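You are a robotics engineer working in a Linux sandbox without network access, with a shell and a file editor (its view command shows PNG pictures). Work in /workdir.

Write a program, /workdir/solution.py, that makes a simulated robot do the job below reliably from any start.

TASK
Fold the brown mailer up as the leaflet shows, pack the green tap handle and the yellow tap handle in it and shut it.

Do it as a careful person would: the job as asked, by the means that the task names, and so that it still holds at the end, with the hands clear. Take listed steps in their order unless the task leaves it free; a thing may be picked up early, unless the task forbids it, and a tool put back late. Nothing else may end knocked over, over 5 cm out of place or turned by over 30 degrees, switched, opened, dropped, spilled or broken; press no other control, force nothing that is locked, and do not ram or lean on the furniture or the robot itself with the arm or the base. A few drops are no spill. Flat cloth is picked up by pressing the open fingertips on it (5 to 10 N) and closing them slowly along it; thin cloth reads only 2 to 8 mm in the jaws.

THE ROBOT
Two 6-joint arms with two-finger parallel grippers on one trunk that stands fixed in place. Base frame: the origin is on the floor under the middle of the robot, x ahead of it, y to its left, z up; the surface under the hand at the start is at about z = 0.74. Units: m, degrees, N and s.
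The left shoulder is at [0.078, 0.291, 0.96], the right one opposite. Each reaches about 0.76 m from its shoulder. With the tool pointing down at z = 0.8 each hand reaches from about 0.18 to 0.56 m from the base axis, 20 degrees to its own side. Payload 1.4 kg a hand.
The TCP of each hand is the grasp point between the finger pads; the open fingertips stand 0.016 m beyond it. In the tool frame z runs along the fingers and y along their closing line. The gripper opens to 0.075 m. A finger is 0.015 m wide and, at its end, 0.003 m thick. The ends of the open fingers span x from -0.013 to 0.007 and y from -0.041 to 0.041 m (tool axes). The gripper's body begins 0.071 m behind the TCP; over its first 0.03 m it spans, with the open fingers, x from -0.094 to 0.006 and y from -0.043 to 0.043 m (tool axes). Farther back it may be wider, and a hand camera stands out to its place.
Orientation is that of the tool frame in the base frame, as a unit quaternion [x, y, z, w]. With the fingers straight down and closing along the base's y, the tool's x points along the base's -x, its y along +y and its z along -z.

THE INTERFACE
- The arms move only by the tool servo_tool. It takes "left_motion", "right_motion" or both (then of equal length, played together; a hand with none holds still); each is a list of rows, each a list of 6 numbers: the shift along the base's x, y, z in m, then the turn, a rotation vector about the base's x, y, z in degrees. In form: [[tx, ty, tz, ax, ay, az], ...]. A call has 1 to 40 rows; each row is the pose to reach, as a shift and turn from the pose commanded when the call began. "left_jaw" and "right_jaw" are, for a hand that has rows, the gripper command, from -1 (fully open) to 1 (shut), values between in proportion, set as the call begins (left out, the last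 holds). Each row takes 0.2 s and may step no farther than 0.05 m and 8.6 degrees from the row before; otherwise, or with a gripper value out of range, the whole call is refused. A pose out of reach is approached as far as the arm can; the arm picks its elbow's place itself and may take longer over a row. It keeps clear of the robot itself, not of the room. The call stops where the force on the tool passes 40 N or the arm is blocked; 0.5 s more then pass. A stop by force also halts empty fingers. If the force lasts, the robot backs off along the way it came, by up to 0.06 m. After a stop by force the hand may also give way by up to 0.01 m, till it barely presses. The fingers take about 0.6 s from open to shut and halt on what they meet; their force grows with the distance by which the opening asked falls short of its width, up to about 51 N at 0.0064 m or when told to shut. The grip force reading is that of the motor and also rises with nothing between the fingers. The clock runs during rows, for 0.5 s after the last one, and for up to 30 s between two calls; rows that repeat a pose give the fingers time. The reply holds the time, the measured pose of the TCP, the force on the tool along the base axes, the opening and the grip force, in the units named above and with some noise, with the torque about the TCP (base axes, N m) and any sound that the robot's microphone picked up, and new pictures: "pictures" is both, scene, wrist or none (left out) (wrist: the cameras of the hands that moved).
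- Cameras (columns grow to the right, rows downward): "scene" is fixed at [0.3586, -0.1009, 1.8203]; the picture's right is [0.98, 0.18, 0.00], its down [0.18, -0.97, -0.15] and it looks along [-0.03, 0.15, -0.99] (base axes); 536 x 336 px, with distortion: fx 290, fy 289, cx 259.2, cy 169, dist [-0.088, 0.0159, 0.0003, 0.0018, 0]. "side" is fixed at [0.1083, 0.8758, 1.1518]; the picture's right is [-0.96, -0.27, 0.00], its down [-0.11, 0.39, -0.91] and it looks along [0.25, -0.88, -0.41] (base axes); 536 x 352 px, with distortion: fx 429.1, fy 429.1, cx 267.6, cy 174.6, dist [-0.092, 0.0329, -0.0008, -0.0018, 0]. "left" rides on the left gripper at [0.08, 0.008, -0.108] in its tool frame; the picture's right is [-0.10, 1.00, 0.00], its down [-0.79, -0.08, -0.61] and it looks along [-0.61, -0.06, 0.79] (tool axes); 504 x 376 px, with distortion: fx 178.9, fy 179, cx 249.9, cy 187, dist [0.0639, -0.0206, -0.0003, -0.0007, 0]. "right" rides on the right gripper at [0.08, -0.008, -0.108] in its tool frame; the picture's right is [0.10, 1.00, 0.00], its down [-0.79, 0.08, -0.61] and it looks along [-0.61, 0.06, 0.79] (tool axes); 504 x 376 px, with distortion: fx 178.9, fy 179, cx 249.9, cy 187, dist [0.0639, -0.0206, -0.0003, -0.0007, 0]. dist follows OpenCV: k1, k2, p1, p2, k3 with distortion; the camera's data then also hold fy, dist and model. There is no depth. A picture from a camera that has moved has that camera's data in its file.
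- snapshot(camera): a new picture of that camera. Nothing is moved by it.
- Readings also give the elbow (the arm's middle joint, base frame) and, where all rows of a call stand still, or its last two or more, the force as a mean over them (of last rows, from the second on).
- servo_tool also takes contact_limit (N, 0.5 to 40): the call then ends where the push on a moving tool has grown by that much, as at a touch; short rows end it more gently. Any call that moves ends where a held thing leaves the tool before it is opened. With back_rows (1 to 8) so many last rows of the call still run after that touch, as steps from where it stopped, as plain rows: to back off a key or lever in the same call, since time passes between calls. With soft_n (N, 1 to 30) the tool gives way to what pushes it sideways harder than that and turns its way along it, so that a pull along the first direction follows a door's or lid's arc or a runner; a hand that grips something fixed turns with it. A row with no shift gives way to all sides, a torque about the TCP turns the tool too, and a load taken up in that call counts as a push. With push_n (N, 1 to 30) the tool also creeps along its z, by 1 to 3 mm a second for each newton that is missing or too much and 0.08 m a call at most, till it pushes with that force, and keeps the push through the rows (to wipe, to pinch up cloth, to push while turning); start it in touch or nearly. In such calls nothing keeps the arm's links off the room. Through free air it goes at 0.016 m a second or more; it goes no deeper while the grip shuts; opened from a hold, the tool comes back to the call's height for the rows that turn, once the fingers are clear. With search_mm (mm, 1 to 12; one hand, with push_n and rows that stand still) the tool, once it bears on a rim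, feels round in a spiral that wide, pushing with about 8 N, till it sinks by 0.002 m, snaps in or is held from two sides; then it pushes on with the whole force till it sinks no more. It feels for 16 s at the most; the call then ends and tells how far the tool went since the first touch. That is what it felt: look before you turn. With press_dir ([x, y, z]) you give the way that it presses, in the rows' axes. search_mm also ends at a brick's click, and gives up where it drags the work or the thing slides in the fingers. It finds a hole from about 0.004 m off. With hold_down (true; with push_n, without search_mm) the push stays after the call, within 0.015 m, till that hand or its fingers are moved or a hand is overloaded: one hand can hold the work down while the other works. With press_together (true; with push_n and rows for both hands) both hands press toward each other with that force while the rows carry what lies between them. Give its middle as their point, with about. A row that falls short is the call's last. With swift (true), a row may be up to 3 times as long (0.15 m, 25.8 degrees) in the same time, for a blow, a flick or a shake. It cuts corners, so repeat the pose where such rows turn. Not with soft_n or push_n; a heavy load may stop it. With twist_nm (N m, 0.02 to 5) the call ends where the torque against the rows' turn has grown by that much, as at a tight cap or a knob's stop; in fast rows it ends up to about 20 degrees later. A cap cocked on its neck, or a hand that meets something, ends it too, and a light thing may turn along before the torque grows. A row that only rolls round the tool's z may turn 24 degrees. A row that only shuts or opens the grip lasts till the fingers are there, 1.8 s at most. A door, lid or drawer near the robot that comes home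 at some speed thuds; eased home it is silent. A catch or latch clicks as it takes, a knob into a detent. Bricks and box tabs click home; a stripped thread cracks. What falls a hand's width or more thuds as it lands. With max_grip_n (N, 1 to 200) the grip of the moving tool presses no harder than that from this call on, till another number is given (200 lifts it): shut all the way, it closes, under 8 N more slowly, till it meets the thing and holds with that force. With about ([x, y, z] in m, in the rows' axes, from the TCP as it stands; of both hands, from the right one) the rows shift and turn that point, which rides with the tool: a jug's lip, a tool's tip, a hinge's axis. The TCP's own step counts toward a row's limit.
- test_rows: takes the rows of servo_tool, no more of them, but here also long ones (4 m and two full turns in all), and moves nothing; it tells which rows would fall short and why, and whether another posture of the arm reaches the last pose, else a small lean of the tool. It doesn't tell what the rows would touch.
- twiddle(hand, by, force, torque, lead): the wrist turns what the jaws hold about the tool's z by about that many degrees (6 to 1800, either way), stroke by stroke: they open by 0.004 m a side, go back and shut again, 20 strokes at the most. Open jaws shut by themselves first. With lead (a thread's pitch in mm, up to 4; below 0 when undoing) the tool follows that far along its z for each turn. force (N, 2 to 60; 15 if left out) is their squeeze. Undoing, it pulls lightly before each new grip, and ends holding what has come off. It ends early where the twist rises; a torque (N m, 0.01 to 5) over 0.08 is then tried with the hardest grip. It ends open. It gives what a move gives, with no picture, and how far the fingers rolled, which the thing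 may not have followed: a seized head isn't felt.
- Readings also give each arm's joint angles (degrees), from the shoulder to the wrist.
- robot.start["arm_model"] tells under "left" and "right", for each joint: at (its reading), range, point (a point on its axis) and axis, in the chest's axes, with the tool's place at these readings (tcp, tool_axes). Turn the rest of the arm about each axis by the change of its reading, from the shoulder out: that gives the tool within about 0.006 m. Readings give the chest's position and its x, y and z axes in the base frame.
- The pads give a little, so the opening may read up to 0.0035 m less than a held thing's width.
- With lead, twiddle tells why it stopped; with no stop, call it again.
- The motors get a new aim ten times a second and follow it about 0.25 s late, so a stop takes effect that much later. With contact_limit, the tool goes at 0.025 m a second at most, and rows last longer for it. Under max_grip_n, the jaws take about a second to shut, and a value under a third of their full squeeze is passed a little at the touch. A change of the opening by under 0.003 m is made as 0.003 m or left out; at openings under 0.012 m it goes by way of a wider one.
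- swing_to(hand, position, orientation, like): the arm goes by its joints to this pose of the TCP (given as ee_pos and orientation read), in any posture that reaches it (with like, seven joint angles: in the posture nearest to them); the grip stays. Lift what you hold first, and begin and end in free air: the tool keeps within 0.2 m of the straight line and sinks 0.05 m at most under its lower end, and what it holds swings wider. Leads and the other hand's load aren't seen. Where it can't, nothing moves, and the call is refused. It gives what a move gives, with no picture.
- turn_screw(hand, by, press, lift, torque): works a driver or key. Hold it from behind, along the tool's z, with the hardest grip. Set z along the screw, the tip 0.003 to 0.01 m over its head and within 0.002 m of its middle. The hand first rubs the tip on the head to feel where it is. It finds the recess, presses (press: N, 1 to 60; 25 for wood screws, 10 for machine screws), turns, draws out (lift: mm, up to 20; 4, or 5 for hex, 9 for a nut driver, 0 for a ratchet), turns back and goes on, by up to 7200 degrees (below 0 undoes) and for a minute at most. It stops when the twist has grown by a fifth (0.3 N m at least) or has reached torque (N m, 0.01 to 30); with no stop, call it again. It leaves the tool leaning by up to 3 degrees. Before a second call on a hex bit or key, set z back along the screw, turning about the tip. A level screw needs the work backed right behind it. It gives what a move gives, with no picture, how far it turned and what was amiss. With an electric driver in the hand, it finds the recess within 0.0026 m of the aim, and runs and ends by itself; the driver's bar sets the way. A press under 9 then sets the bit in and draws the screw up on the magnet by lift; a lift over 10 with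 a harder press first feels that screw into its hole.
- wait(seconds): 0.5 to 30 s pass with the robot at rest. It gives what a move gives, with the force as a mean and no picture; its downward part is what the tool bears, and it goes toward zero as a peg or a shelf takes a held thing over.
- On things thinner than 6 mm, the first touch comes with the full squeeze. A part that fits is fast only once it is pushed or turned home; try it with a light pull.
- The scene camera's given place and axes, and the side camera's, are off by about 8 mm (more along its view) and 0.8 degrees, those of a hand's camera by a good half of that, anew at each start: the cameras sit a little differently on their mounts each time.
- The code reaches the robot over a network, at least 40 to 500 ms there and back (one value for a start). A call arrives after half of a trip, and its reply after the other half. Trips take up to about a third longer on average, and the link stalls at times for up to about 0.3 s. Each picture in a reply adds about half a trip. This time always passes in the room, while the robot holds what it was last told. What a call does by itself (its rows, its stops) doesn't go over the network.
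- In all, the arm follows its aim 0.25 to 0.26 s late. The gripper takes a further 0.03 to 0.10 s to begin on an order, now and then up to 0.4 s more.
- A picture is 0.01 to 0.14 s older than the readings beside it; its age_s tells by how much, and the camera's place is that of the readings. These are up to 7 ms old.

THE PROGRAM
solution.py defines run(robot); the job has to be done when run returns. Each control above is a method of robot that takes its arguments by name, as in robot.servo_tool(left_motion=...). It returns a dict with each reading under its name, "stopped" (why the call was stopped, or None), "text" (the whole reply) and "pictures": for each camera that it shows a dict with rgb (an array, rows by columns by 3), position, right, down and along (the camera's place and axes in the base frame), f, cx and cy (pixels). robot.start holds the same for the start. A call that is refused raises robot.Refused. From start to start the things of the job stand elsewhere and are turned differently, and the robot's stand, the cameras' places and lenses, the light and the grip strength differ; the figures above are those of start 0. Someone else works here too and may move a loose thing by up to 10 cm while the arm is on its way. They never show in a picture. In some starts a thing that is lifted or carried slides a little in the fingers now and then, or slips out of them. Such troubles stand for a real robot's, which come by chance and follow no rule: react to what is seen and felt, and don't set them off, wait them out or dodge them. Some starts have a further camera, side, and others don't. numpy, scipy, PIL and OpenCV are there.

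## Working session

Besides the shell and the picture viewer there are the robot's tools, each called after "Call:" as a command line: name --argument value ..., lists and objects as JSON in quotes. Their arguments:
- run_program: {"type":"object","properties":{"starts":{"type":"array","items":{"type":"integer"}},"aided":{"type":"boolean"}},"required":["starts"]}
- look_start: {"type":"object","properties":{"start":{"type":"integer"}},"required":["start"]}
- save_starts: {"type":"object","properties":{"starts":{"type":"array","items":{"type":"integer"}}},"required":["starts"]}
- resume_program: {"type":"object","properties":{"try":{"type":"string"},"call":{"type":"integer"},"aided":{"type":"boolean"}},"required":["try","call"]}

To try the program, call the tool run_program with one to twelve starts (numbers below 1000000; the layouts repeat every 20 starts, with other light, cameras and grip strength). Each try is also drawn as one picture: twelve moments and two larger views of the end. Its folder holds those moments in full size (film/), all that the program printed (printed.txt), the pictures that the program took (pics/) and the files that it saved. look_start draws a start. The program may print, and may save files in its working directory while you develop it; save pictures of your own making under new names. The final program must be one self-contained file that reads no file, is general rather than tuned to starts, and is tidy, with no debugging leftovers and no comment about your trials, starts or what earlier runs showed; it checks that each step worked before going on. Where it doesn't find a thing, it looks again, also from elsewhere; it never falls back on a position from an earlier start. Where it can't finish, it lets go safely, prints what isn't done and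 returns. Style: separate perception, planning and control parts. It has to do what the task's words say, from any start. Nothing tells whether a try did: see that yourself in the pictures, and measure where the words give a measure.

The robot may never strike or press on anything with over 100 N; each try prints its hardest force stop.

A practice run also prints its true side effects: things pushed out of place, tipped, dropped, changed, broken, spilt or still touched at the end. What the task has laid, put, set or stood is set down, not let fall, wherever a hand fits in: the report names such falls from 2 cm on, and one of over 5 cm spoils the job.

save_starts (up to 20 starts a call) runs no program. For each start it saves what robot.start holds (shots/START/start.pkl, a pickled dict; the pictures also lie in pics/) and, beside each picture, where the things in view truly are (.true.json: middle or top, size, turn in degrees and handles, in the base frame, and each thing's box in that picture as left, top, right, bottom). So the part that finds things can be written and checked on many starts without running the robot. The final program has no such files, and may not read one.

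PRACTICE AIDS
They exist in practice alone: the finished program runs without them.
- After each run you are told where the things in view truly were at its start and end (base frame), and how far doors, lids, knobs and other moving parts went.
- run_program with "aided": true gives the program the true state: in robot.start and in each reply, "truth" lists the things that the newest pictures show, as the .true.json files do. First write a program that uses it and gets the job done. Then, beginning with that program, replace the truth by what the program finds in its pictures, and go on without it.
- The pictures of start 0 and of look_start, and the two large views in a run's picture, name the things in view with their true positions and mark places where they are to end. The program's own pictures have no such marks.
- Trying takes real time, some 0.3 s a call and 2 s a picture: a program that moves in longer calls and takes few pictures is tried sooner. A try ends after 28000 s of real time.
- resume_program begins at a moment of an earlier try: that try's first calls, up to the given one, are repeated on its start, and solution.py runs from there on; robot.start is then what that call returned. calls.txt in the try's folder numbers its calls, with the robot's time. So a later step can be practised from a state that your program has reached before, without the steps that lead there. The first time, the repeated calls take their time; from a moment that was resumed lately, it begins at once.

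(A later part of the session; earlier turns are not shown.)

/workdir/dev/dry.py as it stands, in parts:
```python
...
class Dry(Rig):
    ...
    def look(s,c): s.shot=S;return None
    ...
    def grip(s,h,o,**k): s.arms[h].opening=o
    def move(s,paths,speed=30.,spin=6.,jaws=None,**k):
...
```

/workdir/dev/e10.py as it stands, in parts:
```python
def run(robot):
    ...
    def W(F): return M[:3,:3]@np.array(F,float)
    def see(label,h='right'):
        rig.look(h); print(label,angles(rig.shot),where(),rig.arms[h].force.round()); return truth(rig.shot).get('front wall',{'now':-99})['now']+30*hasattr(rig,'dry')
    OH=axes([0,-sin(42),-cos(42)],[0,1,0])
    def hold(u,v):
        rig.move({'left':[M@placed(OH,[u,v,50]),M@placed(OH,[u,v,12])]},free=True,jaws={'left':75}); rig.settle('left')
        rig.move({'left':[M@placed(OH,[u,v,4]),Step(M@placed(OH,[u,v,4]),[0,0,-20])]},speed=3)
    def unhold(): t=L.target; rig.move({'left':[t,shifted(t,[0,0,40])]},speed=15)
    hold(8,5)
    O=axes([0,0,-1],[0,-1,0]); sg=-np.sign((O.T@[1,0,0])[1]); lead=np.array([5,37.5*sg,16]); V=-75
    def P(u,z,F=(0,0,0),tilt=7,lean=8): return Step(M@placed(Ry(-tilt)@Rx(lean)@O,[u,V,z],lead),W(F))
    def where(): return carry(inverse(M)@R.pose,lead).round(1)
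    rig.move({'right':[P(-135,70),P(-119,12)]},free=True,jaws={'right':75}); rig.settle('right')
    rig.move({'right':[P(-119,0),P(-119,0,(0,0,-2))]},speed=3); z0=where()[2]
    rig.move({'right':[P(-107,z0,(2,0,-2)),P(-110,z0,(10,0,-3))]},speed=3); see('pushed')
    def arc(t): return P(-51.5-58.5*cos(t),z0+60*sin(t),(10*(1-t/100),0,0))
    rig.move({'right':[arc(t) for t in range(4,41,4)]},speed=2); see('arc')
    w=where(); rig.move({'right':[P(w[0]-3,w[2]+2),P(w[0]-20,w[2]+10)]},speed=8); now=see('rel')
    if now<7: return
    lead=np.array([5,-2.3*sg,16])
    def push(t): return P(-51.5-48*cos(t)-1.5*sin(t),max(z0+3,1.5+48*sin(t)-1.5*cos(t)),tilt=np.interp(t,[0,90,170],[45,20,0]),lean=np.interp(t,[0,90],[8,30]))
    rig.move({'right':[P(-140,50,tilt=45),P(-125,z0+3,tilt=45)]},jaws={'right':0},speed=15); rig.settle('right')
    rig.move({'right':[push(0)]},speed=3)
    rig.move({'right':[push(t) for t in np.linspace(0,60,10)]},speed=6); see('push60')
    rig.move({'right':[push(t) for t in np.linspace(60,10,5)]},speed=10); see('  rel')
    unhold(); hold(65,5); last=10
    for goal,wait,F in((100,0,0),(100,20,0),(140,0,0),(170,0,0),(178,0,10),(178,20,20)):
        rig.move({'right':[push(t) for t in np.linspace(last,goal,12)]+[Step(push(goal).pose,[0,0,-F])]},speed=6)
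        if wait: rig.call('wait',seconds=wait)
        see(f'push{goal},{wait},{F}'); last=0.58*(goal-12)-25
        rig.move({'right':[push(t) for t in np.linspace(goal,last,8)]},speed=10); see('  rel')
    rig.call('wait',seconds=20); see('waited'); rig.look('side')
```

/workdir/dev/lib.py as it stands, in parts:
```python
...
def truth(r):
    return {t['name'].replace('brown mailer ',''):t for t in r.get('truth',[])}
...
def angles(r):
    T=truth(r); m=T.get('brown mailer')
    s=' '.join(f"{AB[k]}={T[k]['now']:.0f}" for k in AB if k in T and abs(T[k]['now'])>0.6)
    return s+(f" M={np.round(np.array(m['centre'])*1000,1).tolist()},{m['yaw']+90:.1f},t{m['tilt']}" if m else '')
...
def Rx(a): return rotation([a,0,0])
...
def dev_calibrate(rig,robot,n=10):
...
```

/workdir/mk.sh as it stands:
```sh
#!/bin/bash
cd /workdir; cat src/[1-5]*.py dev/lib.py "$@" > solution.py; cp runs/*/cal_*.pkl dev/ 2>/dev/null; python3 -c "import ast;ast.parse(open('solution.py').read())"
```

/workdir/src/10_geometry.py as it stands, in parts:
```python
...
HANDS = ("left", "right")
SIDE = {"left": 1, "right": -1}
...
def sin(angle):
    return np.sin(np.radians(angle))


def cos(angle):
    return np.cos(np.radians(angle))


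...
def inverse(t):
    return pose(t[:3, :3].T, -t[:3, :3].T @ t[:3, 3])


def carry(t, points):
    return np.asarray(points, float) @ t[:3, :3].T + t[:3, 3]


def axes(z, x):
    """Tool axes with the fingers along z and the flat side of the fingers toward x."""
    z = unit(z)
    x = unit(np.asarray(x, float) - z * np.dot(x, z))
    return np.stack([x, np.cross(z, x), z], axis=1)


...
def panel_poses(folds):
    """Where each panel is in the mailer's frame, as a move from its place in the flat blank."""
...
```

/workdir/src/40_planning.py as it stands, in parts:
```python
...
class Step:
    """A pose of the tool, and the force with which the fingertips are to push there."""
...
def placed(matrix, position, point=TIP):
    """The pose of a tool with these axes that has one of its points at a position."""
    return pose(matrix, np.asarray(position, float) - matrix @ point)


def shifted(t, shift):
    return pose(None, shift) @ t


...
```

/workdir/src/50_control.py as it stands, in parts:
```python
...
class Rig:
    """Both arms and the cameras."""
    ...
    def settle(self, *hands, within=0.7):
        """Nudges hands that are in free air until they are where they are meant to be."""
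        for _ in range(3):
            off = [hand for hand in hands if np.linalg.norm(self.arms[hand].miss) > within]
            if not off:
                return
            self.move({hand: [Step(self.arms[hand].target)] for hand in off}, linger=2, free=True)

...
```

```bash
cd /workdir && cat src/30_perception.py src/35_calibration.py dev/sheet.py dev/top.py dev/base.py; ls v; ls shots/14 shots/14/pics
```

```text
# ======================================================================================
# Perception
# ======================================================================================

class View:
    """One picture, with its lens and the pose (camera to base frame) at which it is taken to be."""

    def __init__(self, name, picture):
        self.name = name
        self.rgb = np.asarray(picture["rgb"], np.float32)
        self.focal = np.array([picture["f"], picture.get("fy", picture["f"])])
        self.centre = np.array([picture["cx"], picture["cy"]])
        self.dist = np.array(picture.get("dist", np.zeros(5)), float)
        self.given = pose(axes(picture["along"], picture["right"]), np.array(picture["position"]) * 1000)
        self.pose = self.given
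        self.grey = self.rgb.mean(axis=2)
        self.warmth = self.rgb[..., 0] - self.rgb[..., 2]
        self.joints = None
        self.opening = None

    def pixels(self, local):
        """Pixels of points given in the camera's frame."""
        xy = local[..., :2] / np.maximum(local[..., 2:], 1.0)
        x, y = xy[..., 0], xy[..., 1]
        r2 = np.minimum(x * x + y * y, 3.5)
        k1, k2, p1, p2, k3 = self.dist
        bent = xy * (1 + r2 * (k1 + r2 * (k2 + r2 * k3)))[..., None]
        bent += np.stack([2 * p1 * x * y + p2 * (r2 + 2 * x * x), p1 * (r2 + 2 * y * y) + 2 * p2 * x * y], -1)
        return bent * self.focal + self.centre

    def project(self, points):
        return self.pixels(carry(inverse(self.pose), points))

    def on_plane(self, pixels, z):
        """Where the rays through these pixels meet a level plane."""
        matrix = np.array([[self.focal[0], 0, self.centre[0]], [0, self.focal[1], self.centre[1]], [0, 0, 1]])
        xy = cv2.undistortPoints(np.asarray(pixels, float).reshape(-1, 1, 2), matrix, self.dist)[:, 0]
        rays = np.c_[xy, np.ones(len(xy))] @ self.pose[:3, :3].T
        return self.pose[:3, 3] + rays * ((z - self.pose[2, 3]) / rays[:, 2])[:, None]


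def sample(image, pixels):
    return map_coordinates(image, [pixels[..., 1], pixels[..., 0]], order=1, cval=np.nan)


def strongest(response, offsets):
    """Offset, to a fraction of a step, and height of the peak in each row."""
    response = np.nan_to_num(response)
    rows = np.arange(len(response))
    k = response[:, 1:-1].argmax(axis=1) + 1
    a, b, c = response[rows, k - 1], response[rows, k], response[rows, k + 1]
    shift = np.clip(0.5 * (a - c) / np.minimum(a - 2 * b + c, -1e-9), -1, 1)
    return offsets[k] + shift * (offsets[1] - offsets[0]), b, k


def image_normals(view, local, along, outward):
    """Pixels of edge points given in the camera's frame, and the edges' outward normals there."""
    uv = view.pixels(local)
    normals = unit((view.pixels(local + along) - uv)[:, ::-1] * [1, -1])
    return uv, normals * np.sign(((view.pixels(local + outward) - uv) * normals).sum(axis=1))[:, None]


def blank_outline(spacing=4.0):
    """Points on the top face's outline of the flat blank, with outward normals; slits are left out."""
    points, normals = [], []
    for _, _, _, outline in PANELS.values():
        corners = np.array([c[:2] for c in outline], float)
        turn = np.sign(cv2.contourArea(corners.astype(np.float32), oriented=True))
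        for a, b, (_, _, cut) in zip(corners, np.roll(corners, -1, axis=0), outline):
            length = np.linalg.norm(b - a)
            if cut and length > 5:
                count = max(1, int(length / spacing))
                points += [a + (b - a) * (k + 0.5) / count for k in range(count)]
                normals += [turn * np.array([b[1] - a[1], a[0] - b[0]]) / length] * count
    points, normals = np.array(points), np.array(normals)
    free = ~on_blank(points + 4.5 * normals)
    return np.c_[points[free], np.full(free.sum(), CARD)], np.c_[normals[free], np.zeros(free.sum())]


def blank_mask():
    """The flat blank at a pixel a mm, its origin at MASK_ORIGIN."""
    mask = np.zeros((2 * MASK_ORIGIN, 2 * MASK_ORIGIN), np.uint8)
    for _, _, _, outline in PANELS.values():
        cv2.fillPoly(mask, [np.int32(np.round([np.add(c[:2], MASK_ORIGIN) for c in outline]))], 1)
    return mask


def on_blank(points):
    ij = np.clip(np.round(points[..., :2]).astype(int) + MASK_ORIGIN, 0, 2 * MASK_ORIGIN - 1)
    return BLANK_MASK[ij[..., 1], ij[..., 0]] > 0


MASK_ORIGIN = 320
BLANK_MASK = blank_mask()
OUTLINE, OUTLINE_NORMALS = blank_outline()


def find_outline(view, blank_to_camera, reach):
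    """Where the card's colour ends near each point of the flat blank's outline: points, pixels, normals."""
    local, turn = carry(blank_to_camera, OUTLINE), blank_to_camera[:3, :3].T
    uv, normals = image_normals(view, local, np.cross(OUTLINE_NORMALS, [0, 0, 1]) @ turn, OUTLINE_NORMALS @ turn)
    offsets = np.arange(-reach - 4, reach + 4.01, 0.5)
    line = uv[:, None] + normals[:, None] * offsets[:, None]
    warmth, grey = sample(view.warmth, line), sample(view.grey, line)
    fall = -gaussian_filter1d(np.nan_to_num(warmth), 2, axis=1, order=1)[:, 7:-7]
    offset, strength, k = strongest(fall, offsets[7:-7])
    rows = np.arange(len(uv))
    inside, outside = grey[rows, k], grey[rows, k + 14]
    good = (strength > 0.016 * inside) & (outside > 0.55 * inside) & np.isfinite(grey).all(axis=1) & (local[:, 2] > 30)
    if view.joints is not None:
        good &= uv[:, 1] < view.centre[1] + 70
    return OUTLINE[good], (uv + normals * offset[:, None])[good], normals[good]


SIGHT_PIVOT = np.array([0, 0, 150.0])
ARM_NOISE = np.array([0.25, 0.25, 0.25, 0.8, 0.8, 0.8])


def pose_error(t):
    """A small move in a camera's frame, as a turn about and a shift of a point near the fingertips."""
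    return np.r_[rotation_vector(t), carry(t, SIGHT_PIVOT) - SIGHT_PIVOT]


def align_blank(view, blank_to_camera):
    """The flat blank's pose in a camera's frame, from a guess; its weight, and how many edge points fit."""
    x = np.zeros(6)

    def moved(x):
        return pose(None, x[3:]) @ turn_about(SIGHT_PIVOT, x[:3]) @ blank_to_camera

    for reach in (20, 14, 8, 4, 2, 2):
        points, pixels, normals = find_outline(view, moved(x), reach)
        fit = least_squares(lambda x: np.r_[((view.pixels(carry(moved(x), points)) - pixels) * normals).sum(axis=1),
                                            x[:3] / 12, x[3:] / 33], x, loss="cauchy", f_scale=reach / 6)
        x = fit.x
    covariance = np.linalg.inv(fit.jac.T @ fit.jac + 1e-4 * np.eye(6)) + np.diag(ARM_NOISE ** 2)
    return moved(x), np.linalg.inv(np.linalg.cholesky(covariance)), int((np.abs(fit.fun[:-6]) < 0.8).sum())


FINGER_EDGES = (((7, 2.6, 13), (7, 4.85, 0), (0, 1, 0)), ((7, 4.8, 0), (7, 6.3, -9), (0, 1, 0)),
                ((7, 7.5, -13), (7, 19.6, -42), (0, 1, 0)), ((-6.8, 0.3, 15.8), (-30.6, 0.3, -17.4), (0, -1, 0)))


def finger_edges(opening):
    """Points, directions and outward normals of the fingers' outlines as the hand's camera sees them."""
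    points, along, outward = [], [], []
    for s in (1, -1):
        flip = np.array([1, s, 1])
        for a, b, out in FINGER_EDGES:
            a, b = ((np.array(p) + [0, opening / 2, 0]) * flip for p in (a, b))
            for share in np.linspace(0.05, 0.95, 8):
                points.append(a + (b - a) * share)
                along.append(unit(b - a))
                outward.append(np.array(out) * flip)
    return np.array(points), np.array(along), np.array(outward, float)


def find_fingers(views, mount):
    """How far a hand's camera sits from its given place, from the outline of the fingers in its pictures."""
    view = views[0]
    bright = np.log(np.max([v.rgb.max(axis=2) for v in views], axis=0) + 10)
    points, along, outward = finger_edges(np.median([v.opening for v in views]))
    shift = np.zeros(3)
    for reach in (12, 8, 4, 2):
        to_camera = inverse(pose(None, shift) @ mount)
        turn = to_camera[:3, :3].T
        uv, normals = image_normals(view, carry(to_camera, points), along @ turn, outward @ turn)
        offsets = np.arange(-reach - 3, reach + 3.01, 0.5)
        profile = np.exp(sample(bright, uv[:, None] + normals[:, None] * offsets[:, None]))
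        offset, _, _ = strongest(gaussian_filter1d(profile, 2, axis=1, order=1)[:, 5:-5], offsets[5:-5])
        pixels = uv + normals * offset[:, None]
        fit = least_squares(lambda x: np.r_[((view.pixels(carry(inverse(pose(None, x) @ mount), points)) - pixels)
                                             * normals).sum(axis=1), x / 10], shift, loss="cauchy", f_scale=reach / 5)
        shift = fit.x
    return shift


def calibrate(arms, sightings, fingers, blank):
    """Joint offsets and camera mounts of both arms, and the blank's pose, from the hands' views of it.

    A sighting is a hand, its joint readings, the blank's pose in its camera and the weight of that pose.
    """
    spread = np.r_[np.tile(np.r_[[3.0] * 6, [4.0] * 3, [0.3] * 3], 2), [30.0] * 3]

    def unpack(x):
        parts = dict(zip(HANDS, (x[:12], x[12:24])))
        mounts = {hand: shifted(arms[hand].mount, p[6:9]) @ pose(rotation(p[9:])) for hand, p in parts.items()}
        return parts, mounts, blank @ planar(*x[24:], z=0)

    def residuals(x):
        parts, mounts, place = unpack(x)
        out = [x / spread] + [(parts[hand][6:9] - fingers[hand]) / 1.0 for hand in HANDS]
        for hand, joints, seen, weight in sightings:
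            camera = arms[hand].chain.forward(joints + parts[hand][:6]) @ mounts[hand]
            out.append(weight @ pose_error(inverse(camera) @ place @ inverse(seen)))
        return np.concatenate(out)

    fit = least_squares(residuals, np.zeros(27), loss="soft_l1")
    fit = least_squares(residuals, fit.x, loss="cauchy", f_scale=2.0)
    parts, mounts, place = unpack(fit.x)
    misfits = np.sqrt((fit.fun[33:].reshape(-1, 6) ** 2).mean(axis=1))
    return {hand: p[:6] for hand, p in parts.items()}, mounts, place, misfits


import sys,glob
from PIL import Image,ImageDraw
def sheet(files,cols,scale=1,crop=None,out='/workdir/v/s.png',rot=False):
    ims=[]
    for f in files:
        im=Image.open(f).convert('RGB')
        if rot and ('left' in f or 'right' in f): im=im.rotate(180)
        if crop: im=im.crop(crop)
        im=im.resize((int(im.width*scale),int(im.height*scale)),Image.LANCZOS)
        ImageDraw.Draw(im).text((3,3),f.split('/')[-1][:-4],fill=(255,0,0)); ims.append(im)
    w=max(i.width for i in ims);h=max(i.height for i in ims)
    W=Image.new('RGB',(w*cols,h*((len(ims)+cols-1)//cols)))
    for k,i in enumerate(ims): W.paste(i,(w*(k%cols),h*(k//cols)))
    W.save(out)
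if __name__=='__main__':
    a=sys.argv[1:]
    fs=[f for p in a[2:] for f in sorted(glob.glob(p))]
    sheet(fs,int(a[0]),float(a[1]))
from base import *
ims=[]
for st in range(20):
    v=View('scene',load(st)['pictures']['scene'])
    xs,ys=np.meshgrid(np.arange(950,0,-3.5),np.arange(600,-650,-3.5),indexing='ij')
    uv=v.project(np.stack([xs,ys,0*xs+740],-1)).astype(np.float32)
    im=cv2.remap(np.uint8(v.rgb),uv[...,0],uv[...,1],cv2.INTER_LINEAR)
    for x in range(100,900,100):
        r=int((950-x)/3.5);im[r,::4]=(255,0,0);cv2.putText(im,str(x),(2,r-1),0,0.3,(255,255,0))
    cv2.putText(im,str(st),(320,20),0,0.6,(0,255,255),2);ims.append(im)
cv2.imwrite('/workdir/v/s.png',np.vstack([np.hstack(ims[i:i+4]) for i in range(0,20,4)])[...,::-1])
import pickle,glob,re,sys
exec(''.join(open(f).read() for f in sorted(glob.glob('/workdir/src/[1-5]*.py')))+open('/workdir/dev/lib.py').read())
def load(st): return pickle.load(open(f'/workdir/shots/{st}/start.pkl','rb'))
a.png
all.png
b.png
left.png
s.png
scene.png
side.png
shots/14:
pics
start.pkl

shots/14/pics:
000_left.json
000_left.png
000_left.true.json
000_right.json
000_right.png
000_right.true.json
000_scene.json
000_scene.png
000_scene.true.json
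000_side.json
000_side.png
000_side.true.json
```

View /workdir/start0/pics/000_side.png

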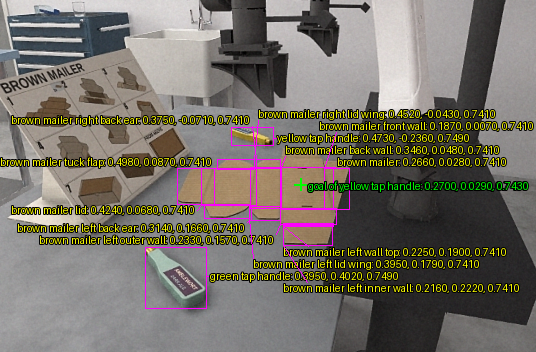

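View /workdir/start0/pics/000_scene.png

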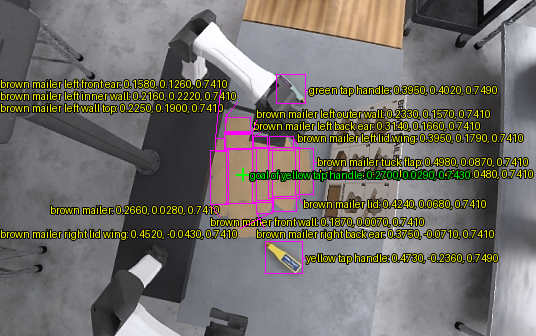

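```bash
cd /workdir/dev && sed -i 's/hold(8,5)$/hold(8,30)/; s/V=-75/V=-80/; s/\[45,20,0\]/[30,15,0]/; s/tilt=45/tilt=30/g; s/hold(65,5)/hold(65,30)/' e10.py && python3 dry.py 14 e10.py
```

```text
line [15] ['right'] arms 2 trunk 106 low 59 joint 30
line [16] ['right'] arms 2 trunk 108 low 47 joint 60
line [17] ['right'] arms 3 trunk 124 low 47 joint 63
pushed  M=[440.0, -5.0, 741.0],-1.0,t0 [-110.  -80.   -0.] [ 0.  0. -0.]
line [19] ['right'] arms 1 trunk 131 low 48 joint 59
arc  M=[440.0, -5.0, 741.0],-1.0,t0 [-96.3 -80.   38.6] [ 0.  0. -0.]
line [20] ['right'] arms 8 trunk 119 low 87 joint 56
rel  M=[440.0, -5.0, 741.0],-1.0,t0 [-116.3  -80.    48.6] [ 0.  0. -0.]
push60  M=[440.0, -5.0, 741.0],-1.0,t0 [-76.8 -80.   42.3] [ 0.  0. -0.]
  rel  M=[440.0, -5.0, 741.0],-1.0,t0 [-99.  -80.    8.4] [ 0.  0. -0.]
push100,0,0  M=[440.0, -5.0, 741.0],-1.0,t0 [-44.6 -80.   49. ] [ 0.  0. -0.]
  rel  M=[440.0, -5.0, 741.0],-1.0,t0 [-95.3 -80.   21.2] [ 0.  0. -0.]
push100,20,0  M=[440.0, -5.0, 741.0],-1.0,t0 [-44.6 -80.   49. ] [ 0.  0. -0.]
  rel  M=[440.0, -5.0, 741.0],-1.0,t0 [-95.3 -80.   21.2] [ 0.  0. -0.]
push140,0,0  M=[440.0, -5.0, 741.0],-1.0,t0 [-15.7 -80.   33.5] [ 0.  0. -0.]
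  rel  M=[440.0, -5.0, 741.0],-1.0,t0 [-84.  -80.   36.9] [ 0.  0. -0.]
push170,0,0  M=[440.0, -5.0, 741.0],-1.0,t0 [ -4.5 -80.   11.3] [ 0.  0. -0.]
  rel  M=[440.0, -5.0, 741.0],-1.0,t0 [-71.9 -80.   45. ] [ 0.  0. -0.]
push178,0,10  M=[440.0, -5.0, 741.0],-1.0,t0 [ -3.6 -80.    4.7] [ 0.  0. -0.]
  rel  M=[440.0, -5.0, 741.0],-1.0,t0 [-68.3 -80.   46.5] [ 0.  0. -0.]
push178,20,20  M=[440.0, -5.0, 741.0],-1.0,t0 [ -3.6 -80.    4.7] [ 0.  0. -0.]
  rel  M=[440.0, -5.0, 741.0],-1.0,t0 [-68.3 -80.   46.5] [ 0.  0. -0.]
waited  M=[440.0, -5.0, 741.0],-1.0,t0 [-68.3 -80.   46.5] [ 0.  0. -0.]
```

```bash
cd /workdir/dev && sed -i 's/hold(8,30)$/hold(0,55)/' e10.py && python3 dry.py 14 e10.py | grep line; cd ..; ./mk.sh dev/e10.py
```

```text
(no output)
```

Call:
run_program --starts '[14]' --aided true

```text
start 14: the program ran to its end; ended at 39 s after 17 calls; force stops 0; side effects: handle box is still touched; picture: runs/026_start14/film.png
truly, at the start (base frame, m): brown mailer middle [0.44, -0.005, 0.741], turned -91.0 degrees; green tap handle middle [0.519, 0.356, 0.749], turned -148.0 degrees; brown mailer inside top [0.444, -0.005, 0.743], turned -91.0 degrees; yellow tap handle middle [0.611, -0.375, 0.749], turned 21.0 degrees; brown mailer left front ear middle [0.361, 0.119, 0.741], turned to -0.0 degrees (shut 90.0, open 0.0); brown mailer front wall middle [0.358, -0.003, 0.741], turned to 0.0 degrees (shut 90.0, open 0.0); brown mailer left outer wall middle [0.442, 0.129, 0.741], turned to -0.0 degrees (shut 90.0, open 0.0); brown mailer left wall top middle [0.443, 0.163, 0.741], turned to -0.0 degrees (shut 90.0, open 0.0); brown mailer left inner wall middle [0.443, 0.196, 0.741], turned to -0.0 degrees (shut 90.0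, open 0.0); brown mailer left back ear middle [0.522, 0.116, 0.741], turned to 0.0 degrees (shut 90.0, open 0.0); brown mailer back wall middle [0.522, -0.006, 0.741], turned to -0.0 degrees (shut 90.0, open 0.0); brown mailer right front ear middle [0.357, -0.126, 0.741], turned to -0.0 degrees (shut 90.0, open 0.0); brown mailer right outer wall middle [0.437, -0.139, 0.741], turned to -0.0 degrees (shut 90.0, open 0.0); brown mailer left lid wing middle [0.604, 0.107, 0.741], turned to 0.0 degrees (shut 90.0, open 0.0); brown mailer right wall top middle [0.437, -0.173, 0.741], turned to -0.0 degrees (shut 90.0, open 0.0); brown mailer lid middle [0.602, -0.008, 0.741], turned to -0.0 degrees (shut 90.0, open 0.0)
truly, at the end (base frame, m): brown mailer middle [0.443, -0.006, 0.741], turned -90.0 degrees; green tap handle middle [0.519, 0.356, 0.749], turned -148.0 degrees; brown mailer inside top [0.447, -0.006, 0.743], turned -90.0 degrees; yellow tap handle middle [0.611, -0.375, 0.749], turned 21.0 degrees; brown mailer left outer wall middle [0.443, 0.128, 0.742], turned to 0.0 degrees (shut 90.0, open 0.0); brown mailer right front ear middle [0.363, -0.129, 0.742], turned to -0.0 degrees (shut 90.0, open 0.0); brown mailer left back ear middle [0.523, 0.117, 0.742], turned to 0.1 degrees (shut 90.0, open 0.0); brown mailer left front ear middle [0.362, 0.116, 0.742], turned to 0.0 degrees (shut 90.0, open 0.0); brown mailer left wall top middle [0.442, 0.162, 0.742], turned to -0.0 degrees (shut 90.0, open 0.0); brown mailer front wall middle [0.361, -0.007, 0.742], turned to 0.6 degrees (shut 90.0, open 0.0); brown mailer back wall middle [0.525, -0.006, 0.741], turned to 0.0 degrees (shut 90.0, open 0.0); brown mailer right outer wall middle [0.444,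 -0.14, 0.742], turned to 0.1 degrees (shut 90.0, open 0.0); brown mailer left inner wall middle [0.442, 0.195, 0.742], turned to -0.0 degrees (shut 90.0, open 0.0); brown mailer right wall top middle [0.444, -0.174, 0.742], turned to -0.0 degrees (shut 90.0, open 0.0); brown mailer right inner wall middle [0.444, -0.207, 0.742], turned to -0.0 degrees (shut 90.0, open 0.0); brown mailer right back ear middle [0.524, -0.128, 0.742], turned to 0.0 degrees (shut 90.0, open 0.0)
truly, parts that move: brown mailer left front ear turns from 90 (shut) to 0 (open) degrees: -0 at the start, -0 to -0 on the way, 0 at the end; brown mailer front wall turns from 90 (shut) to 0 (open) degrees: 0 at the start, 0 to 0.6 on the way, 0.6 at the end; brown mailer left outer wall turns from 90 (shut) to 0 (open) degrees: -0 at the start, -0 to -0 on the way, 0 at the end; brown mailer left wall top turns from 90 (shut) to 0 (open) degrees: -0 at the start, -0 to -0 on the way, -0 at the end; brown mailer left inner wall turns from 90 (shut) to 0 (open) degrees: -0 at the start, -0 to -0 on the way, -0 at the end; brown mailer left back ear turns from 90 (shut) to 0 (open) degrees: 0 at the start, 0 to 0.1 on the way, 0.1 at the end; brown mailer back wall turns from 90 (shut) to 0 (open) degrees: -0 at the start, -0 to -0 on the way, 0 at the end; brown mailer right front ear turns from 90 (shut) to 0 (open) degrees: -0 at the start, -0 to -0 on the way, -0 at the end
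pushed  M=[441.0, -6.0, 741.0],-1.0,t0 [-105.6  -84.8   -0.1] [-5.  1. -0.]
arc  M=[443.0, -6.0, 741.0],0.0,t0 [-69.6 -73.9  43.8] [-1. -0. -0.]
rel  M=[443.0, -6.0, 741.0],0.0,t0 [-85.6 -77.6  54. ] [-0. -0.  1.]
```

```bash
cd /workdir && ls runs/026_start14/pics | head -30; cat runs/026_start14/calls.txt | cut -c1-150; python3 dev/sheet.py 3 1 'runs/026_start14/pics/*right.png'
```

```text
000_left.json
000_left.png
000_right.json
000_right.png
000_scene.json
000_scene.png
000_side.json
000_side.png
017_right.json
017_right.png
020_right.json
020_right.png
022_right.json
022_right.png
1 2.8 s servo_tool
2 7.9 s servo_tool
3 9.3 s servo_tool
4 10.8 s servo_tool
5 12.2 s servo_tool
6 15.3 s servo_tool
7 20.2 s servo_tool
8 21.6 s servo_tool
9 23.1 s servo_tool
10 24.5 s servo_tool
11 26.6 s servo_tool
12 29.2 s servo_tool
13 29.4 s snapshot
14 36.5 s servo_tool
15 36.7 s snapshot
16 39.2 s servo_tool
17 39.4 s snapshot
```

View /workdir/v/s.png

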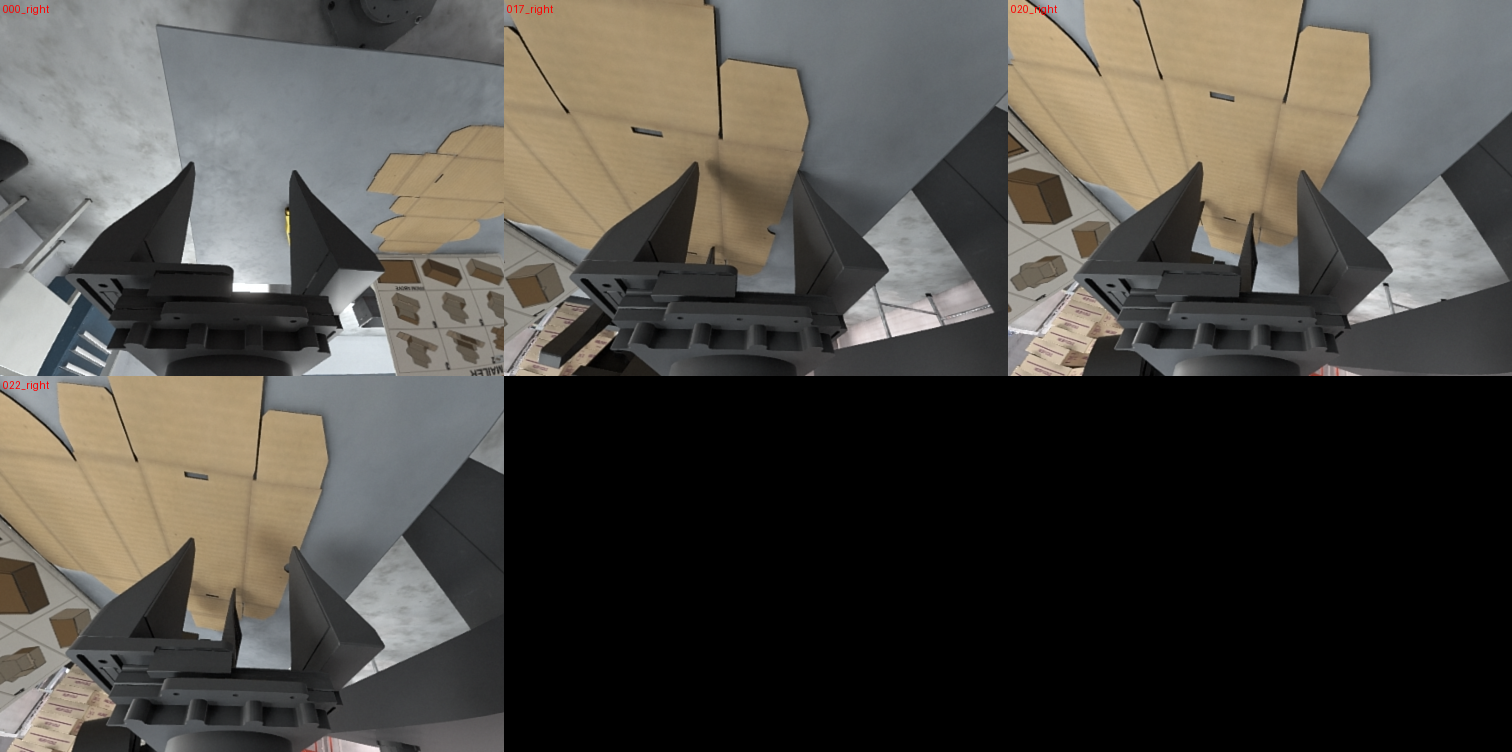

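```bash
cd /workdir/dev && cat > e11.py <<'EOF'
def run(robot):
    rig=Rig(robot); M=dev_calibrate(rig,robot)
    def W(F): return M[:3,:3]@np.array(F,float)
    O=axes([0,0,-1],[-1,0,0])
    def squeeze(u,edge,hinge,F,tilt,goal):
        lead={h:np.array([1.5,SIDE[h]*37.5,16]) for h in HANDS}
        def P(h,v,z,F=(0,0,0)): s=SIDE[h]; return Step(M@placed(Rx(-s*tilt)@O,[u,s*v,z],lead[h]),W(np.array(F)*[1,s,1]))
        def where(h): return carry(inverse(M)@rig.arms[h].pose,lead[h]).round(1)
        def both(f,**k): rig.move({h:f(h) for h in HANDS},**k)
        def see(l): rig.look('side'); print(l,angles(rig.shot),where('left'),where('right'))
        both(lambda h:[P(h,edge+25,70),P(h,edge+7,12)],free=True,jaws={h:75 for h in HANDS}); rig.settle(*HANDS)
        both(lambda h:[P(h,edge+7,0),P(h,edge+7,0,(0,0,-2))],speed=3); z0={h:where(h)[2] for h in HANDS}; print(z0)
        both(lambda h:[P(h,edge-4,z0[h],(0,-2,-2)),P(h,edge-3,z0[h],(0,-F,-2))],speed=3); see('pushed')
        both(lambda h:[P(h,edge-3,z0[h]+8,(0,-F,0))],speed=2); see('up8')
        L=edge-hinge
        def arc(h,t): return P(h,hinge+(L-3)*cos(t),z0[h]+L*sin(t),(0,-F,0))
        t0=np.degrees(np.arcsin(10/L))
        both(lambda h:[arc(h,t) for t in np.linspace(t0,goal/2,5)],speed=2); see('half')
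        both(lambda h:[arc(h,t) for t in np.linspace(goal/2,goal,5)],speed=3); see('full')
        w={h:where(h) for h in HANDS}
        both(lambda h:[P(h,abs(w[h][1])+3,w[h][2]),P(h,edge+15,w[h][2]),P(h,edge+25,100)],speed=8); see('rel')
    squeeze(-76,146,99.9,5,5,50)
    M=M
    squeeze(-25,230,103.3,4,5,40)
EOF
python3 dry.py 14 e11.py | grep line; cd ..; ./mk.sh dev/e11.py
```

```text
(no output)
```

Call:
run_program --starts '[14]' --aided true

```text
start 14: the program ran to its end; ended at 56 s after 31 calls; force stops 0; side effects: none; picture: runs/027_start14/film.png
truly, at the start (base frame, m): brown mailer middle [0.44, -0.005, 0.741], turned -91.0 degrees; green tap handle middle [0.519, 0.356, 0.749], turned -148.0 degrees; brown mailer inside top [0.444, -0.005, 0.743], turned -91.0 degrees; yellow tap handle middle [0.611, -0.375, 0.749], turned 21.0 degrees; brown mailer left front ear middle [0.361, 0.119, 0.741], turned to -0.0 degrees (shut 90.0, open 0.0); brown mailer front wall middle [0.358, -0.003, 0.741], turned to 0.0 degrees (shut 90.0, open 0.0); brown mailer left outer wall middle [0.442, 0.129, 0.741], turned to -0.0 degrees (shut 90.0, open 0.0); brown mailer left wall top middle [0.443, 0.163, 0.741], turned to -0.0 degrees (shut 90.0, open 0.0); brown mailer left inner wall middle [0.443, 0.196, 0.741], turned to -0.0 degrees (shut 90.0, open 0.0); brown mailer left back ear middle [0.522, 0.116, 0.741], turned to 0.0 degrees (shut 90.0, open 0.0); brown mailer back wall middle [0.522, -0.006, 0.741], turned to -0.0 degrees (shut 90.0, open 0.0); brown mailer right front ear middle [0.357, -0.126, 0.741], turned to -0.0 degrees (shut 90.0, open 0.0); brown mailer right outer wall middle [0.437, -0.139, 0.741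], turned to -0.0 degrees (shut 90.0, open 0.0); brown mailer left lid wing middle [0.604, 0.107, 0.741], turned to 0.0 degrees (shut 90.0, open 0.0); brown mailer right wall top middle [0.437, -0.173, 0.741], turned to -0.0 degrees (shut 90.0, open 0.0); brown mailer lid middle [0.602, -0.008, 0.741], turned to -0.0 degrees (shut 90.0, open 0.0)
truly, at the end (base frame, m): brown mailer middle [0.439, -0.004, 0.742], turned -91.0 degrees; green tap handle middle [0.519, 0.356, 0.749], turned -148.0 degrees; brown mailer inside top [0.443, -0.004, 0.743], turned -91.0 degrees; yellow tap handle middle [0.611, -0.375, 0.749], turned 21.0 degrees; brown mailer right inner wall middle [0.435, -0.205, 0.742], turned to 0.4 degrees (shut 90.0, open 0.0); brown mailer left inner wall middle [0.444, 0.197, 0.742], turned to -0.2 degrees (shut 90.0, open 0.0); brown mailer left wall top middle [0.443, 0.164, 0.742], turned to -0.3 degrees (shut 90.0, open 0.0); brown mailer right wall top middle [0.436, -0.172, 0.742], turned to 0.2 degrees (shut 90.0, open 0.0); brown mailer left outer wall middle [0.442, 0.13, 0.742], turned to 0.3 degrees (shut 90.0, open 0.0); brown mailer right outer wall middle [0.437, -0.138, 0.742], turned to -0.1 degrees (shut 90.0, open 0.0); brown mailer left front ear middle [0.361, 0.12, 0.745], turned to 9.2 degrees (shut 90.0, open 0.0); brown mailer right front ear middle [0.356, -0.125, 0.745], turned to 9.4 degrees (shut 90.0, open 0.0); brown mailer left back ear middle [0.522, 0.117, 0.742], turned to 0.1 degrees (shut 90.0, open 0.0); brown mailer right back ear middle [0.517, -0.128, 0.742], turned to 0.2 degrees (shut 90.0, open 0.0); brown mailer left lid wing middle [0.604, 0.107, 0.742], turned to 0.3 degrees (shut 90.0, open 0.0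); brown mailer right lid wing middle [0.6, -0.122, 0.742], turned to 0.0 degrees (shut 90.0, open 0.0)
truly, parts that move: brown mailer left front ear turns from 90 (shut) to 0 (open) degrees: -0 at the start, -0 to 22.9 on the way, 9.2 at the end; brown mailer front wall turns from 90 (shut) to 0 (open) degrees: 0 at the start, 0 to 0 on the way, 0 at the end; brown mailer left outer wall turns from 90 (shut) to 0 (open) degrees: -0 at the start, -0 to 11.2 on the way, 0.3 at the end; brown mailer left wall top turns from 90 (shut) to 0 (open) degrees: -0 at the start, -0.3 to 10.2 on the way, -0.3 at the end; brown mailer left inner wall turns from 90 (shut) to 0 (open) degrees: -0 at the start, -0.2 to 9.4 on the way, -0.2 at the end; brown mailer left back ear turns from 90 (shut) to 0 (open) degrees: 0 at the start, 0 to 0.1 on the way, 0.1 at the end; brown mailer back wall turns from 90 (shut) to 0 (open) degrees: -0 at the start, -0.1 to 0.5 on the way, -0.1 at the end; brown mailer right front ear turns from 90 (shut) to 0 (open) degrees: -0 at the start, -0 to 17.5 on the way, 9.4 at the end
{'left': np.float64(-0.7), 'right': np.float64(-2.2)}
pushed  M=[440.0, -3.0, 742.0],-1.0,t0 [-77.3 146.2  -0.1] [ -79.7 -141.4   -1.9]
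up8 Lfe=2 Rfe=1 M=[440.0, -4.0, 746.0],-2.0,t1 [-76.7 145.6   8.2] [ -79.5 -141.7    5.9]
half Lfe=23 Rfe=18 M=[439.0, -5.0, 744.0],-1.0,t1 [-78.9 140.4  21. ] [ -80.1 -142.5   17.1]
full Lfe=9 Rfe=9 M=[441.0, -5.0, 742.0],-1.0,t0 [-71.4 108.5  38.6] [ -71.9 -110.2   35.7]
rel Lfe=9 Rfe=9 M=[441.0, -5.0, 742.0],-1.0,t0 [-75.  167.7 102. ] [ -75.8 -170.5  100.2]
{'left': np.float64(-1.1), 'right': np.float64(-2.4)}
pushed Lfe=9 Rfe=9 M=[441.0, -3.0, 742.0],-1.0,t0 [-24.5 229.   -1.1] [ -26.5 -225.7   -2.5]
up8 Lfe=9 Lo=3 Lt=1 Li=1 Rfe=9 Ro=2 Rt=1 M=[441.0, -3.0, 742.0],-1.0,t0 [-23.8 228.8   7.3] [ -26.4 -225.9    4.7]
half Lfe=9 Lo=11 Lt=10 Li=9 Rfe=9 Ro=11 Rt=10 Ri=9 M=[439.0, -5.0, 742.0],-1.0,t0 [-25.7 218.1  43.8] [ -27.6 -219.1   41. ]
full Lfe=9 Rfe=9 M=[439.0, -4.0, 742.0],-1.0,t0 [-24.5 183.9  81.8] [ -24.4 -184.4   78.1]
rel Lfe=9 Rfe=9 M=[439.0, -4.0, 742.0],-1.0,t0 [-26.1 253.1 100.7] [ -26.7 -254.2   98.7]
```

```bash
cd /workdir/dev && cat > e12.py <<'EOF'
def run(robot):
    rig=Rig(robot); M=dev_calibrate(rig,robot)
    def W(F): return M[:3,:3]@np.array(F,float)
    O=axes([0,0,-1],[-1,0,0])
    lead={h:np.array([1.5,SIDE[h]*37.5,16]) for h in HANDS}
    def where(h): return carry(inverse(M)@rig.arms[h].pose,lead[h]).round(1)
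    def both(f,**k): rig.move({h:f(h) for h in HANDS},**k)
    def see(l): rig.look('side'); print(l,angles(rig.shot),where('left'),where('right')); return truth(rig.shot)
    u,edge,hinge=172,144,91.9; L=edge-hinge
    def P(h,v,z,F=(0,0,0),tilt=5): s=SIDE[h]; return Step(M@placed(Rx(-s*tilt)@O,[u,s*v,z],lead[h]),W(np.array(F)*[1,s,1]))
    F=6
    both(lambda h:[P(h,edge+25,70),P(h,edge+7,12)],free=True,jaws={h:75 for h in HANDS}); rig.settle(*HANDS)
    both(lambda h:[P(h,edge+7,0),P(h,edge+7,0,(0,0,-2))],speed=3); z0={h:where(h)[2] for h in HANDS}; print(z0)
    both(lambda h:[P(h,edge-4,z0[h],(0,-2,-2)),P(h,edge-3,z0[h],(0,-F,-2))],speed=3); see('pushed')
    both(lambda h:[P(h,hinge+(L-3)*cos(t),z0[h]+L*sin(t),(0,-F*(1-t/100),0)) for t in (10,20,30,40)]+[P(h,hinge+L*cos(40)+6,z0[h]+L*sin(40)+3),P(h,edge+8,z0[h]+L*sin(40))],speed=30); T=see('flick')
    both(lambda h:[P(h,edge+7,2)],speed=10); rig.settle(*HANDS)
    both(lambda h:[P(h,edge-1,2)]+[P(h,hinge+L*cos(t)-3,max(2,L*sin(t)-14),tilt=5*(50-t)/30) for t in (20,30,40,50)],speed=4); see('stage2')
    G=lambda h:M@placed(O,[u,SIDE[h]*hinge,20])
    both(lambda h:[G(h)],speed=4,jaws={h:0 for h in HANDS},linger=3); see('pinched'); print([a.opening for a in rig.arms.values()])
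    rig.grip('left',75); rig.move({'left':[shifted(G('left'),[0,0,70])]})
    OH=axes([0,-sin(35),-cos(35)],[0,1,0])
    rig.move({'left':[M@placed(OH,[-5,30,100]),M@placed(OH,[-5,20,12])]},free=True); rig.settle('left')
    rig.move({'left':[M@placed(OH,[-5,20,4]),Step(M@placed(OH,[-5,20,4]),[0,0,-20])]},speed=3); see('held')
    def lid(b,a): return M@panel_poses({'back':b,'lid':a-b})['lid']@inverse(M)@G('right')
    last=0
    for b in (20,45,70):
        rig.move({'right':[lid(t,0) for t in np.linspace(last,b,4)]},speed=6); see(f'b{b}'); last=b
    rig.grip('right',75); see('rel')
EOF
python3 dry.py 14 e12.py | grep line; cd ..; ./mk.sh dev/e12.py
```

```text
Traceback (most recent call last):
  File "/workdir/dev/dry.py", line 43, in <module>
    G['run'](Fake)
    ~~~~~~~~^^^^^^
  File "e12.py", line 12, in run
    both(lambda h:[P(h,edge+25,70),P(h,edge+7,12)],free=True,jaws={h:75 for h in HANDS}); rig.settle(*HANDS)
    ~~~~^^^^^^^^^^^^^^^^^^^^^^^^^^^^^^^^^^^^^^^^^^^^^^^^^^^^^^^^^^^^^^^^^^^^^^^^^^^^^^^^
  File "e12.py", line 7, in both
    def both(f,**k): rig.move({h:f(h) for h in HANDS},**k)
                     ~~~~~~~~^^^^^^^^^^^^^^^^^^^^^^^^^^^^^
  File "/workdir/dev/dry.py", line 22, in move
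    Q={h:s.arms[h].trace(subdivide(Step(s.arms[h].target,s.arms[h].push),p,speed,spin)) for h,p in paths.items()}
         ~~~~~~~~~~~~~~~^^^^^^^^^^^^^^^^^^^^^^^^^^^^^^^^^^^^^^^^^^^^^^^^^^^^^^^^^^^^^^^
  File "<string>", line 586, in trace
base.Trouble: the left arm cannot reach a pose that it needs
```

Call:
run_program --starts '[14]' --aided true

```text
start 14: the program crashed; ended at 3 s after 1 calls; force stops 0; side effects: none; picture: runs/028_start14/film.png
truly, at the start (base frame, m): brown mailer middle [0.44, -0.005, 0.741], turned -91.0 degrees; green tap handle middle [0.519, 0.356, 0.749], turned -148.0 degrees; brown mailer inside top [0.444, -0.005, 0.743], turned -91.0 degrees; yellow tap handle middle [0.611, -0.375, 0.749], turned 21.0 degrees; brown mailer left front ear middle [0.361, 0.119, 0.741], turned to -0.0 degrees (shut 90.0, open 0.0); brown mailer front wall middle [0.358, -0.003, 0.741], turned to 0.0 degrees (shut 90.0, open 0.0); brown mailer left outer wall middle [0.442, 0.129, 0.741], turned to -0.0 degrees (shut 90.0, open 0.0); brown mailer left wall top middle [0.443, 0.163, 0.741], turned to -0.0 degrees (shut 90.0, open 0.0); brown mailer left inner wall middle [0.443, 0.196, 0.741], turned to -0.0 degrees (shut 90.0, open 0.0); brown mailer left back ear middle [0.522, 0.116, 0.741], turned to 0.0 degrees (shut 90.0, open 0.0); brown mailer back wall middle [0.522, -0.006, 0.741], turned to -0.0 degrees (shut 90.0, open 0.0); brown mailer right front ear middle [0.357, -0.126, 0.741], turned to -0.0 degrees (shut 90.0, open 0.0); brown mailer right outer wall middle [0.437, -0.139, 0.741], turned to -0.0 degrees (shut 90.0, open 0.0); brown mailer left lid wing middle [0.604, 0.107, 0.741], turned to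 0.0 degrees (shut 90.0, open 0.0); brown mailer right wall top middle [0.437, -0.173, 0.741], turned to -0.0 degrees (shut 90.0, open 0.0); brown mailer lid middle [0.602, -0.008, 0.741], turned to -0.0 degrees (shut 90.0, open 0.0)
truly, at the end (base frame, m): brown mailer middle [0.44, -0.005, 0.741], turned -91.0 degrees; green tap handle middle [0.519, 0.356, 0.749], turned -148.0 degrees; brown mailer inside top [0.444, -0.005, 0.743], turned -91.0 degrees; yellow tap handle middle [0.611, -0.375, 0.749], turned 21.0 degrees; brown mailer right inner wall middle [0.436, -0.206, 0.741], turned to -0.0 degrees (shut 90.0, open 0.0); brown mailer left inner wall middle [0.443, 0.196, 0.741], turned to -0.0 degrees (shut 90.0, open 0.0); brown mailer right wall top middle [0.437, -0.173, 0.741], turned to -0.0 degrees (shut 90.0, open 0.0); brown mailer left wall top middle [0.443, 0.163, 0.741], turned to -0.0 degrees (shut 90.0, open 0.0); brown mailer right outer wall middle [0.437, -0.139, 0.741], turned to -0.0 degrees (shut 90.0, open 0.0); brown mailer left outer wall middle [0.442, 0.129, 0.741], turned to -0.0 degrees (shut 90.0, open 0.0); brown mailer right front ear middle [0.357, -0.126, 0.741], turned to -0.0 degrees (shut 90.0, open 0.0); brown mailer left front ear middle [0.361, 0.119, 0.741], turned to -0.0 degrees (shut 90.0, open 0.0); brown mailer right back ear middle [0.518, -0.129, 0.741], turned to 0.0 degrees (shut 90.0, open 0.0); brown mailer left back ear middle [0.522, 0.116, 0.741], turned to 0.0 degrees (shut 90.0, open 0.0); brown mailer left lid wing middle [0.604, 0.107, 0.741], turned to 0.0 degrees (shut 90.0, open 0.0); brown mailer right lid wing middle [0.6, -0.122, 0.741], turned to 0.0 degrees (shut 90.0, open 0.0)
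truly, parts that move: brown mailer left front ear turns from 90 (shut) to 0 (open) degrees: -0 at the start, -0 to -0 on the way, -0 at the end; brown mailer front wall turns from 90 (shut) to 0 (open) degrees: 0 at the start, 0 to 0 on the way, 0 at the end; brown mailer left outer wall turns from 90 (shut) to 0 (open) degrees: -0 at the start, -0 to -0 on the way, -0 at the end; brown mailer left wall top turns from 90 (shut) to 0 (open) degrees: -0 at the start, -0 to -0 on the way, -0 at the end; brown mailer left inner wall turns from 90 (shut) to 0 (open) degrees: -0 at the start, -0 to -0 on the way, -0 at the end; brown mailer left back ear turns from 90 (shut) to 0 (open) degrees: 0 at the start, 0 to 0 on the way, 0 at the end; brown mailer back wall turns from 90 (shut) to 0 (open) degrees: -0 at the start, -0 to -0 on the way, -0 at the end; brown mailer right front ear turns from 90 (shut) to 0 (open) degrees: -0 at the start, -0 to -0 on the way, -0 at the end
Traceback (most recent call last):
  File "solution.py", line 770, in run
    both(lambda h:[P(h,edge+25,70),P(h,edge+7,12)],free=True,jaws={h:75 for h in HANDS}); rig.settle(*HANDS)
    ~~~~^^^^^^^^^^^^^^^^^^^^^^^^^^^^^^^^^^^^^^^^^^^^^^^^^^^^^^^^^^^^^^^^^^^^^^^^^^^^^^^^
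  File "solution.py", line 765, in both
    def both(f,**k): rig.move({h:f(h) for h in HANDS},**k)
                     ~~~~~~~~^^^^^^^^^^^^^^^^^^^^^^^^^^^^^
  File "solution.py", line 646, in move
    goals[hand] = arm.trace(own)
                  ~~~~~~~~~^^^^^
  File "solution.py", line 586, in trace
    raise Trouble(f"the {self.name} arm cannot reach a pose that it needs")
<run_path>.Trouble: the left arm cannot reach a pose that it needs
```

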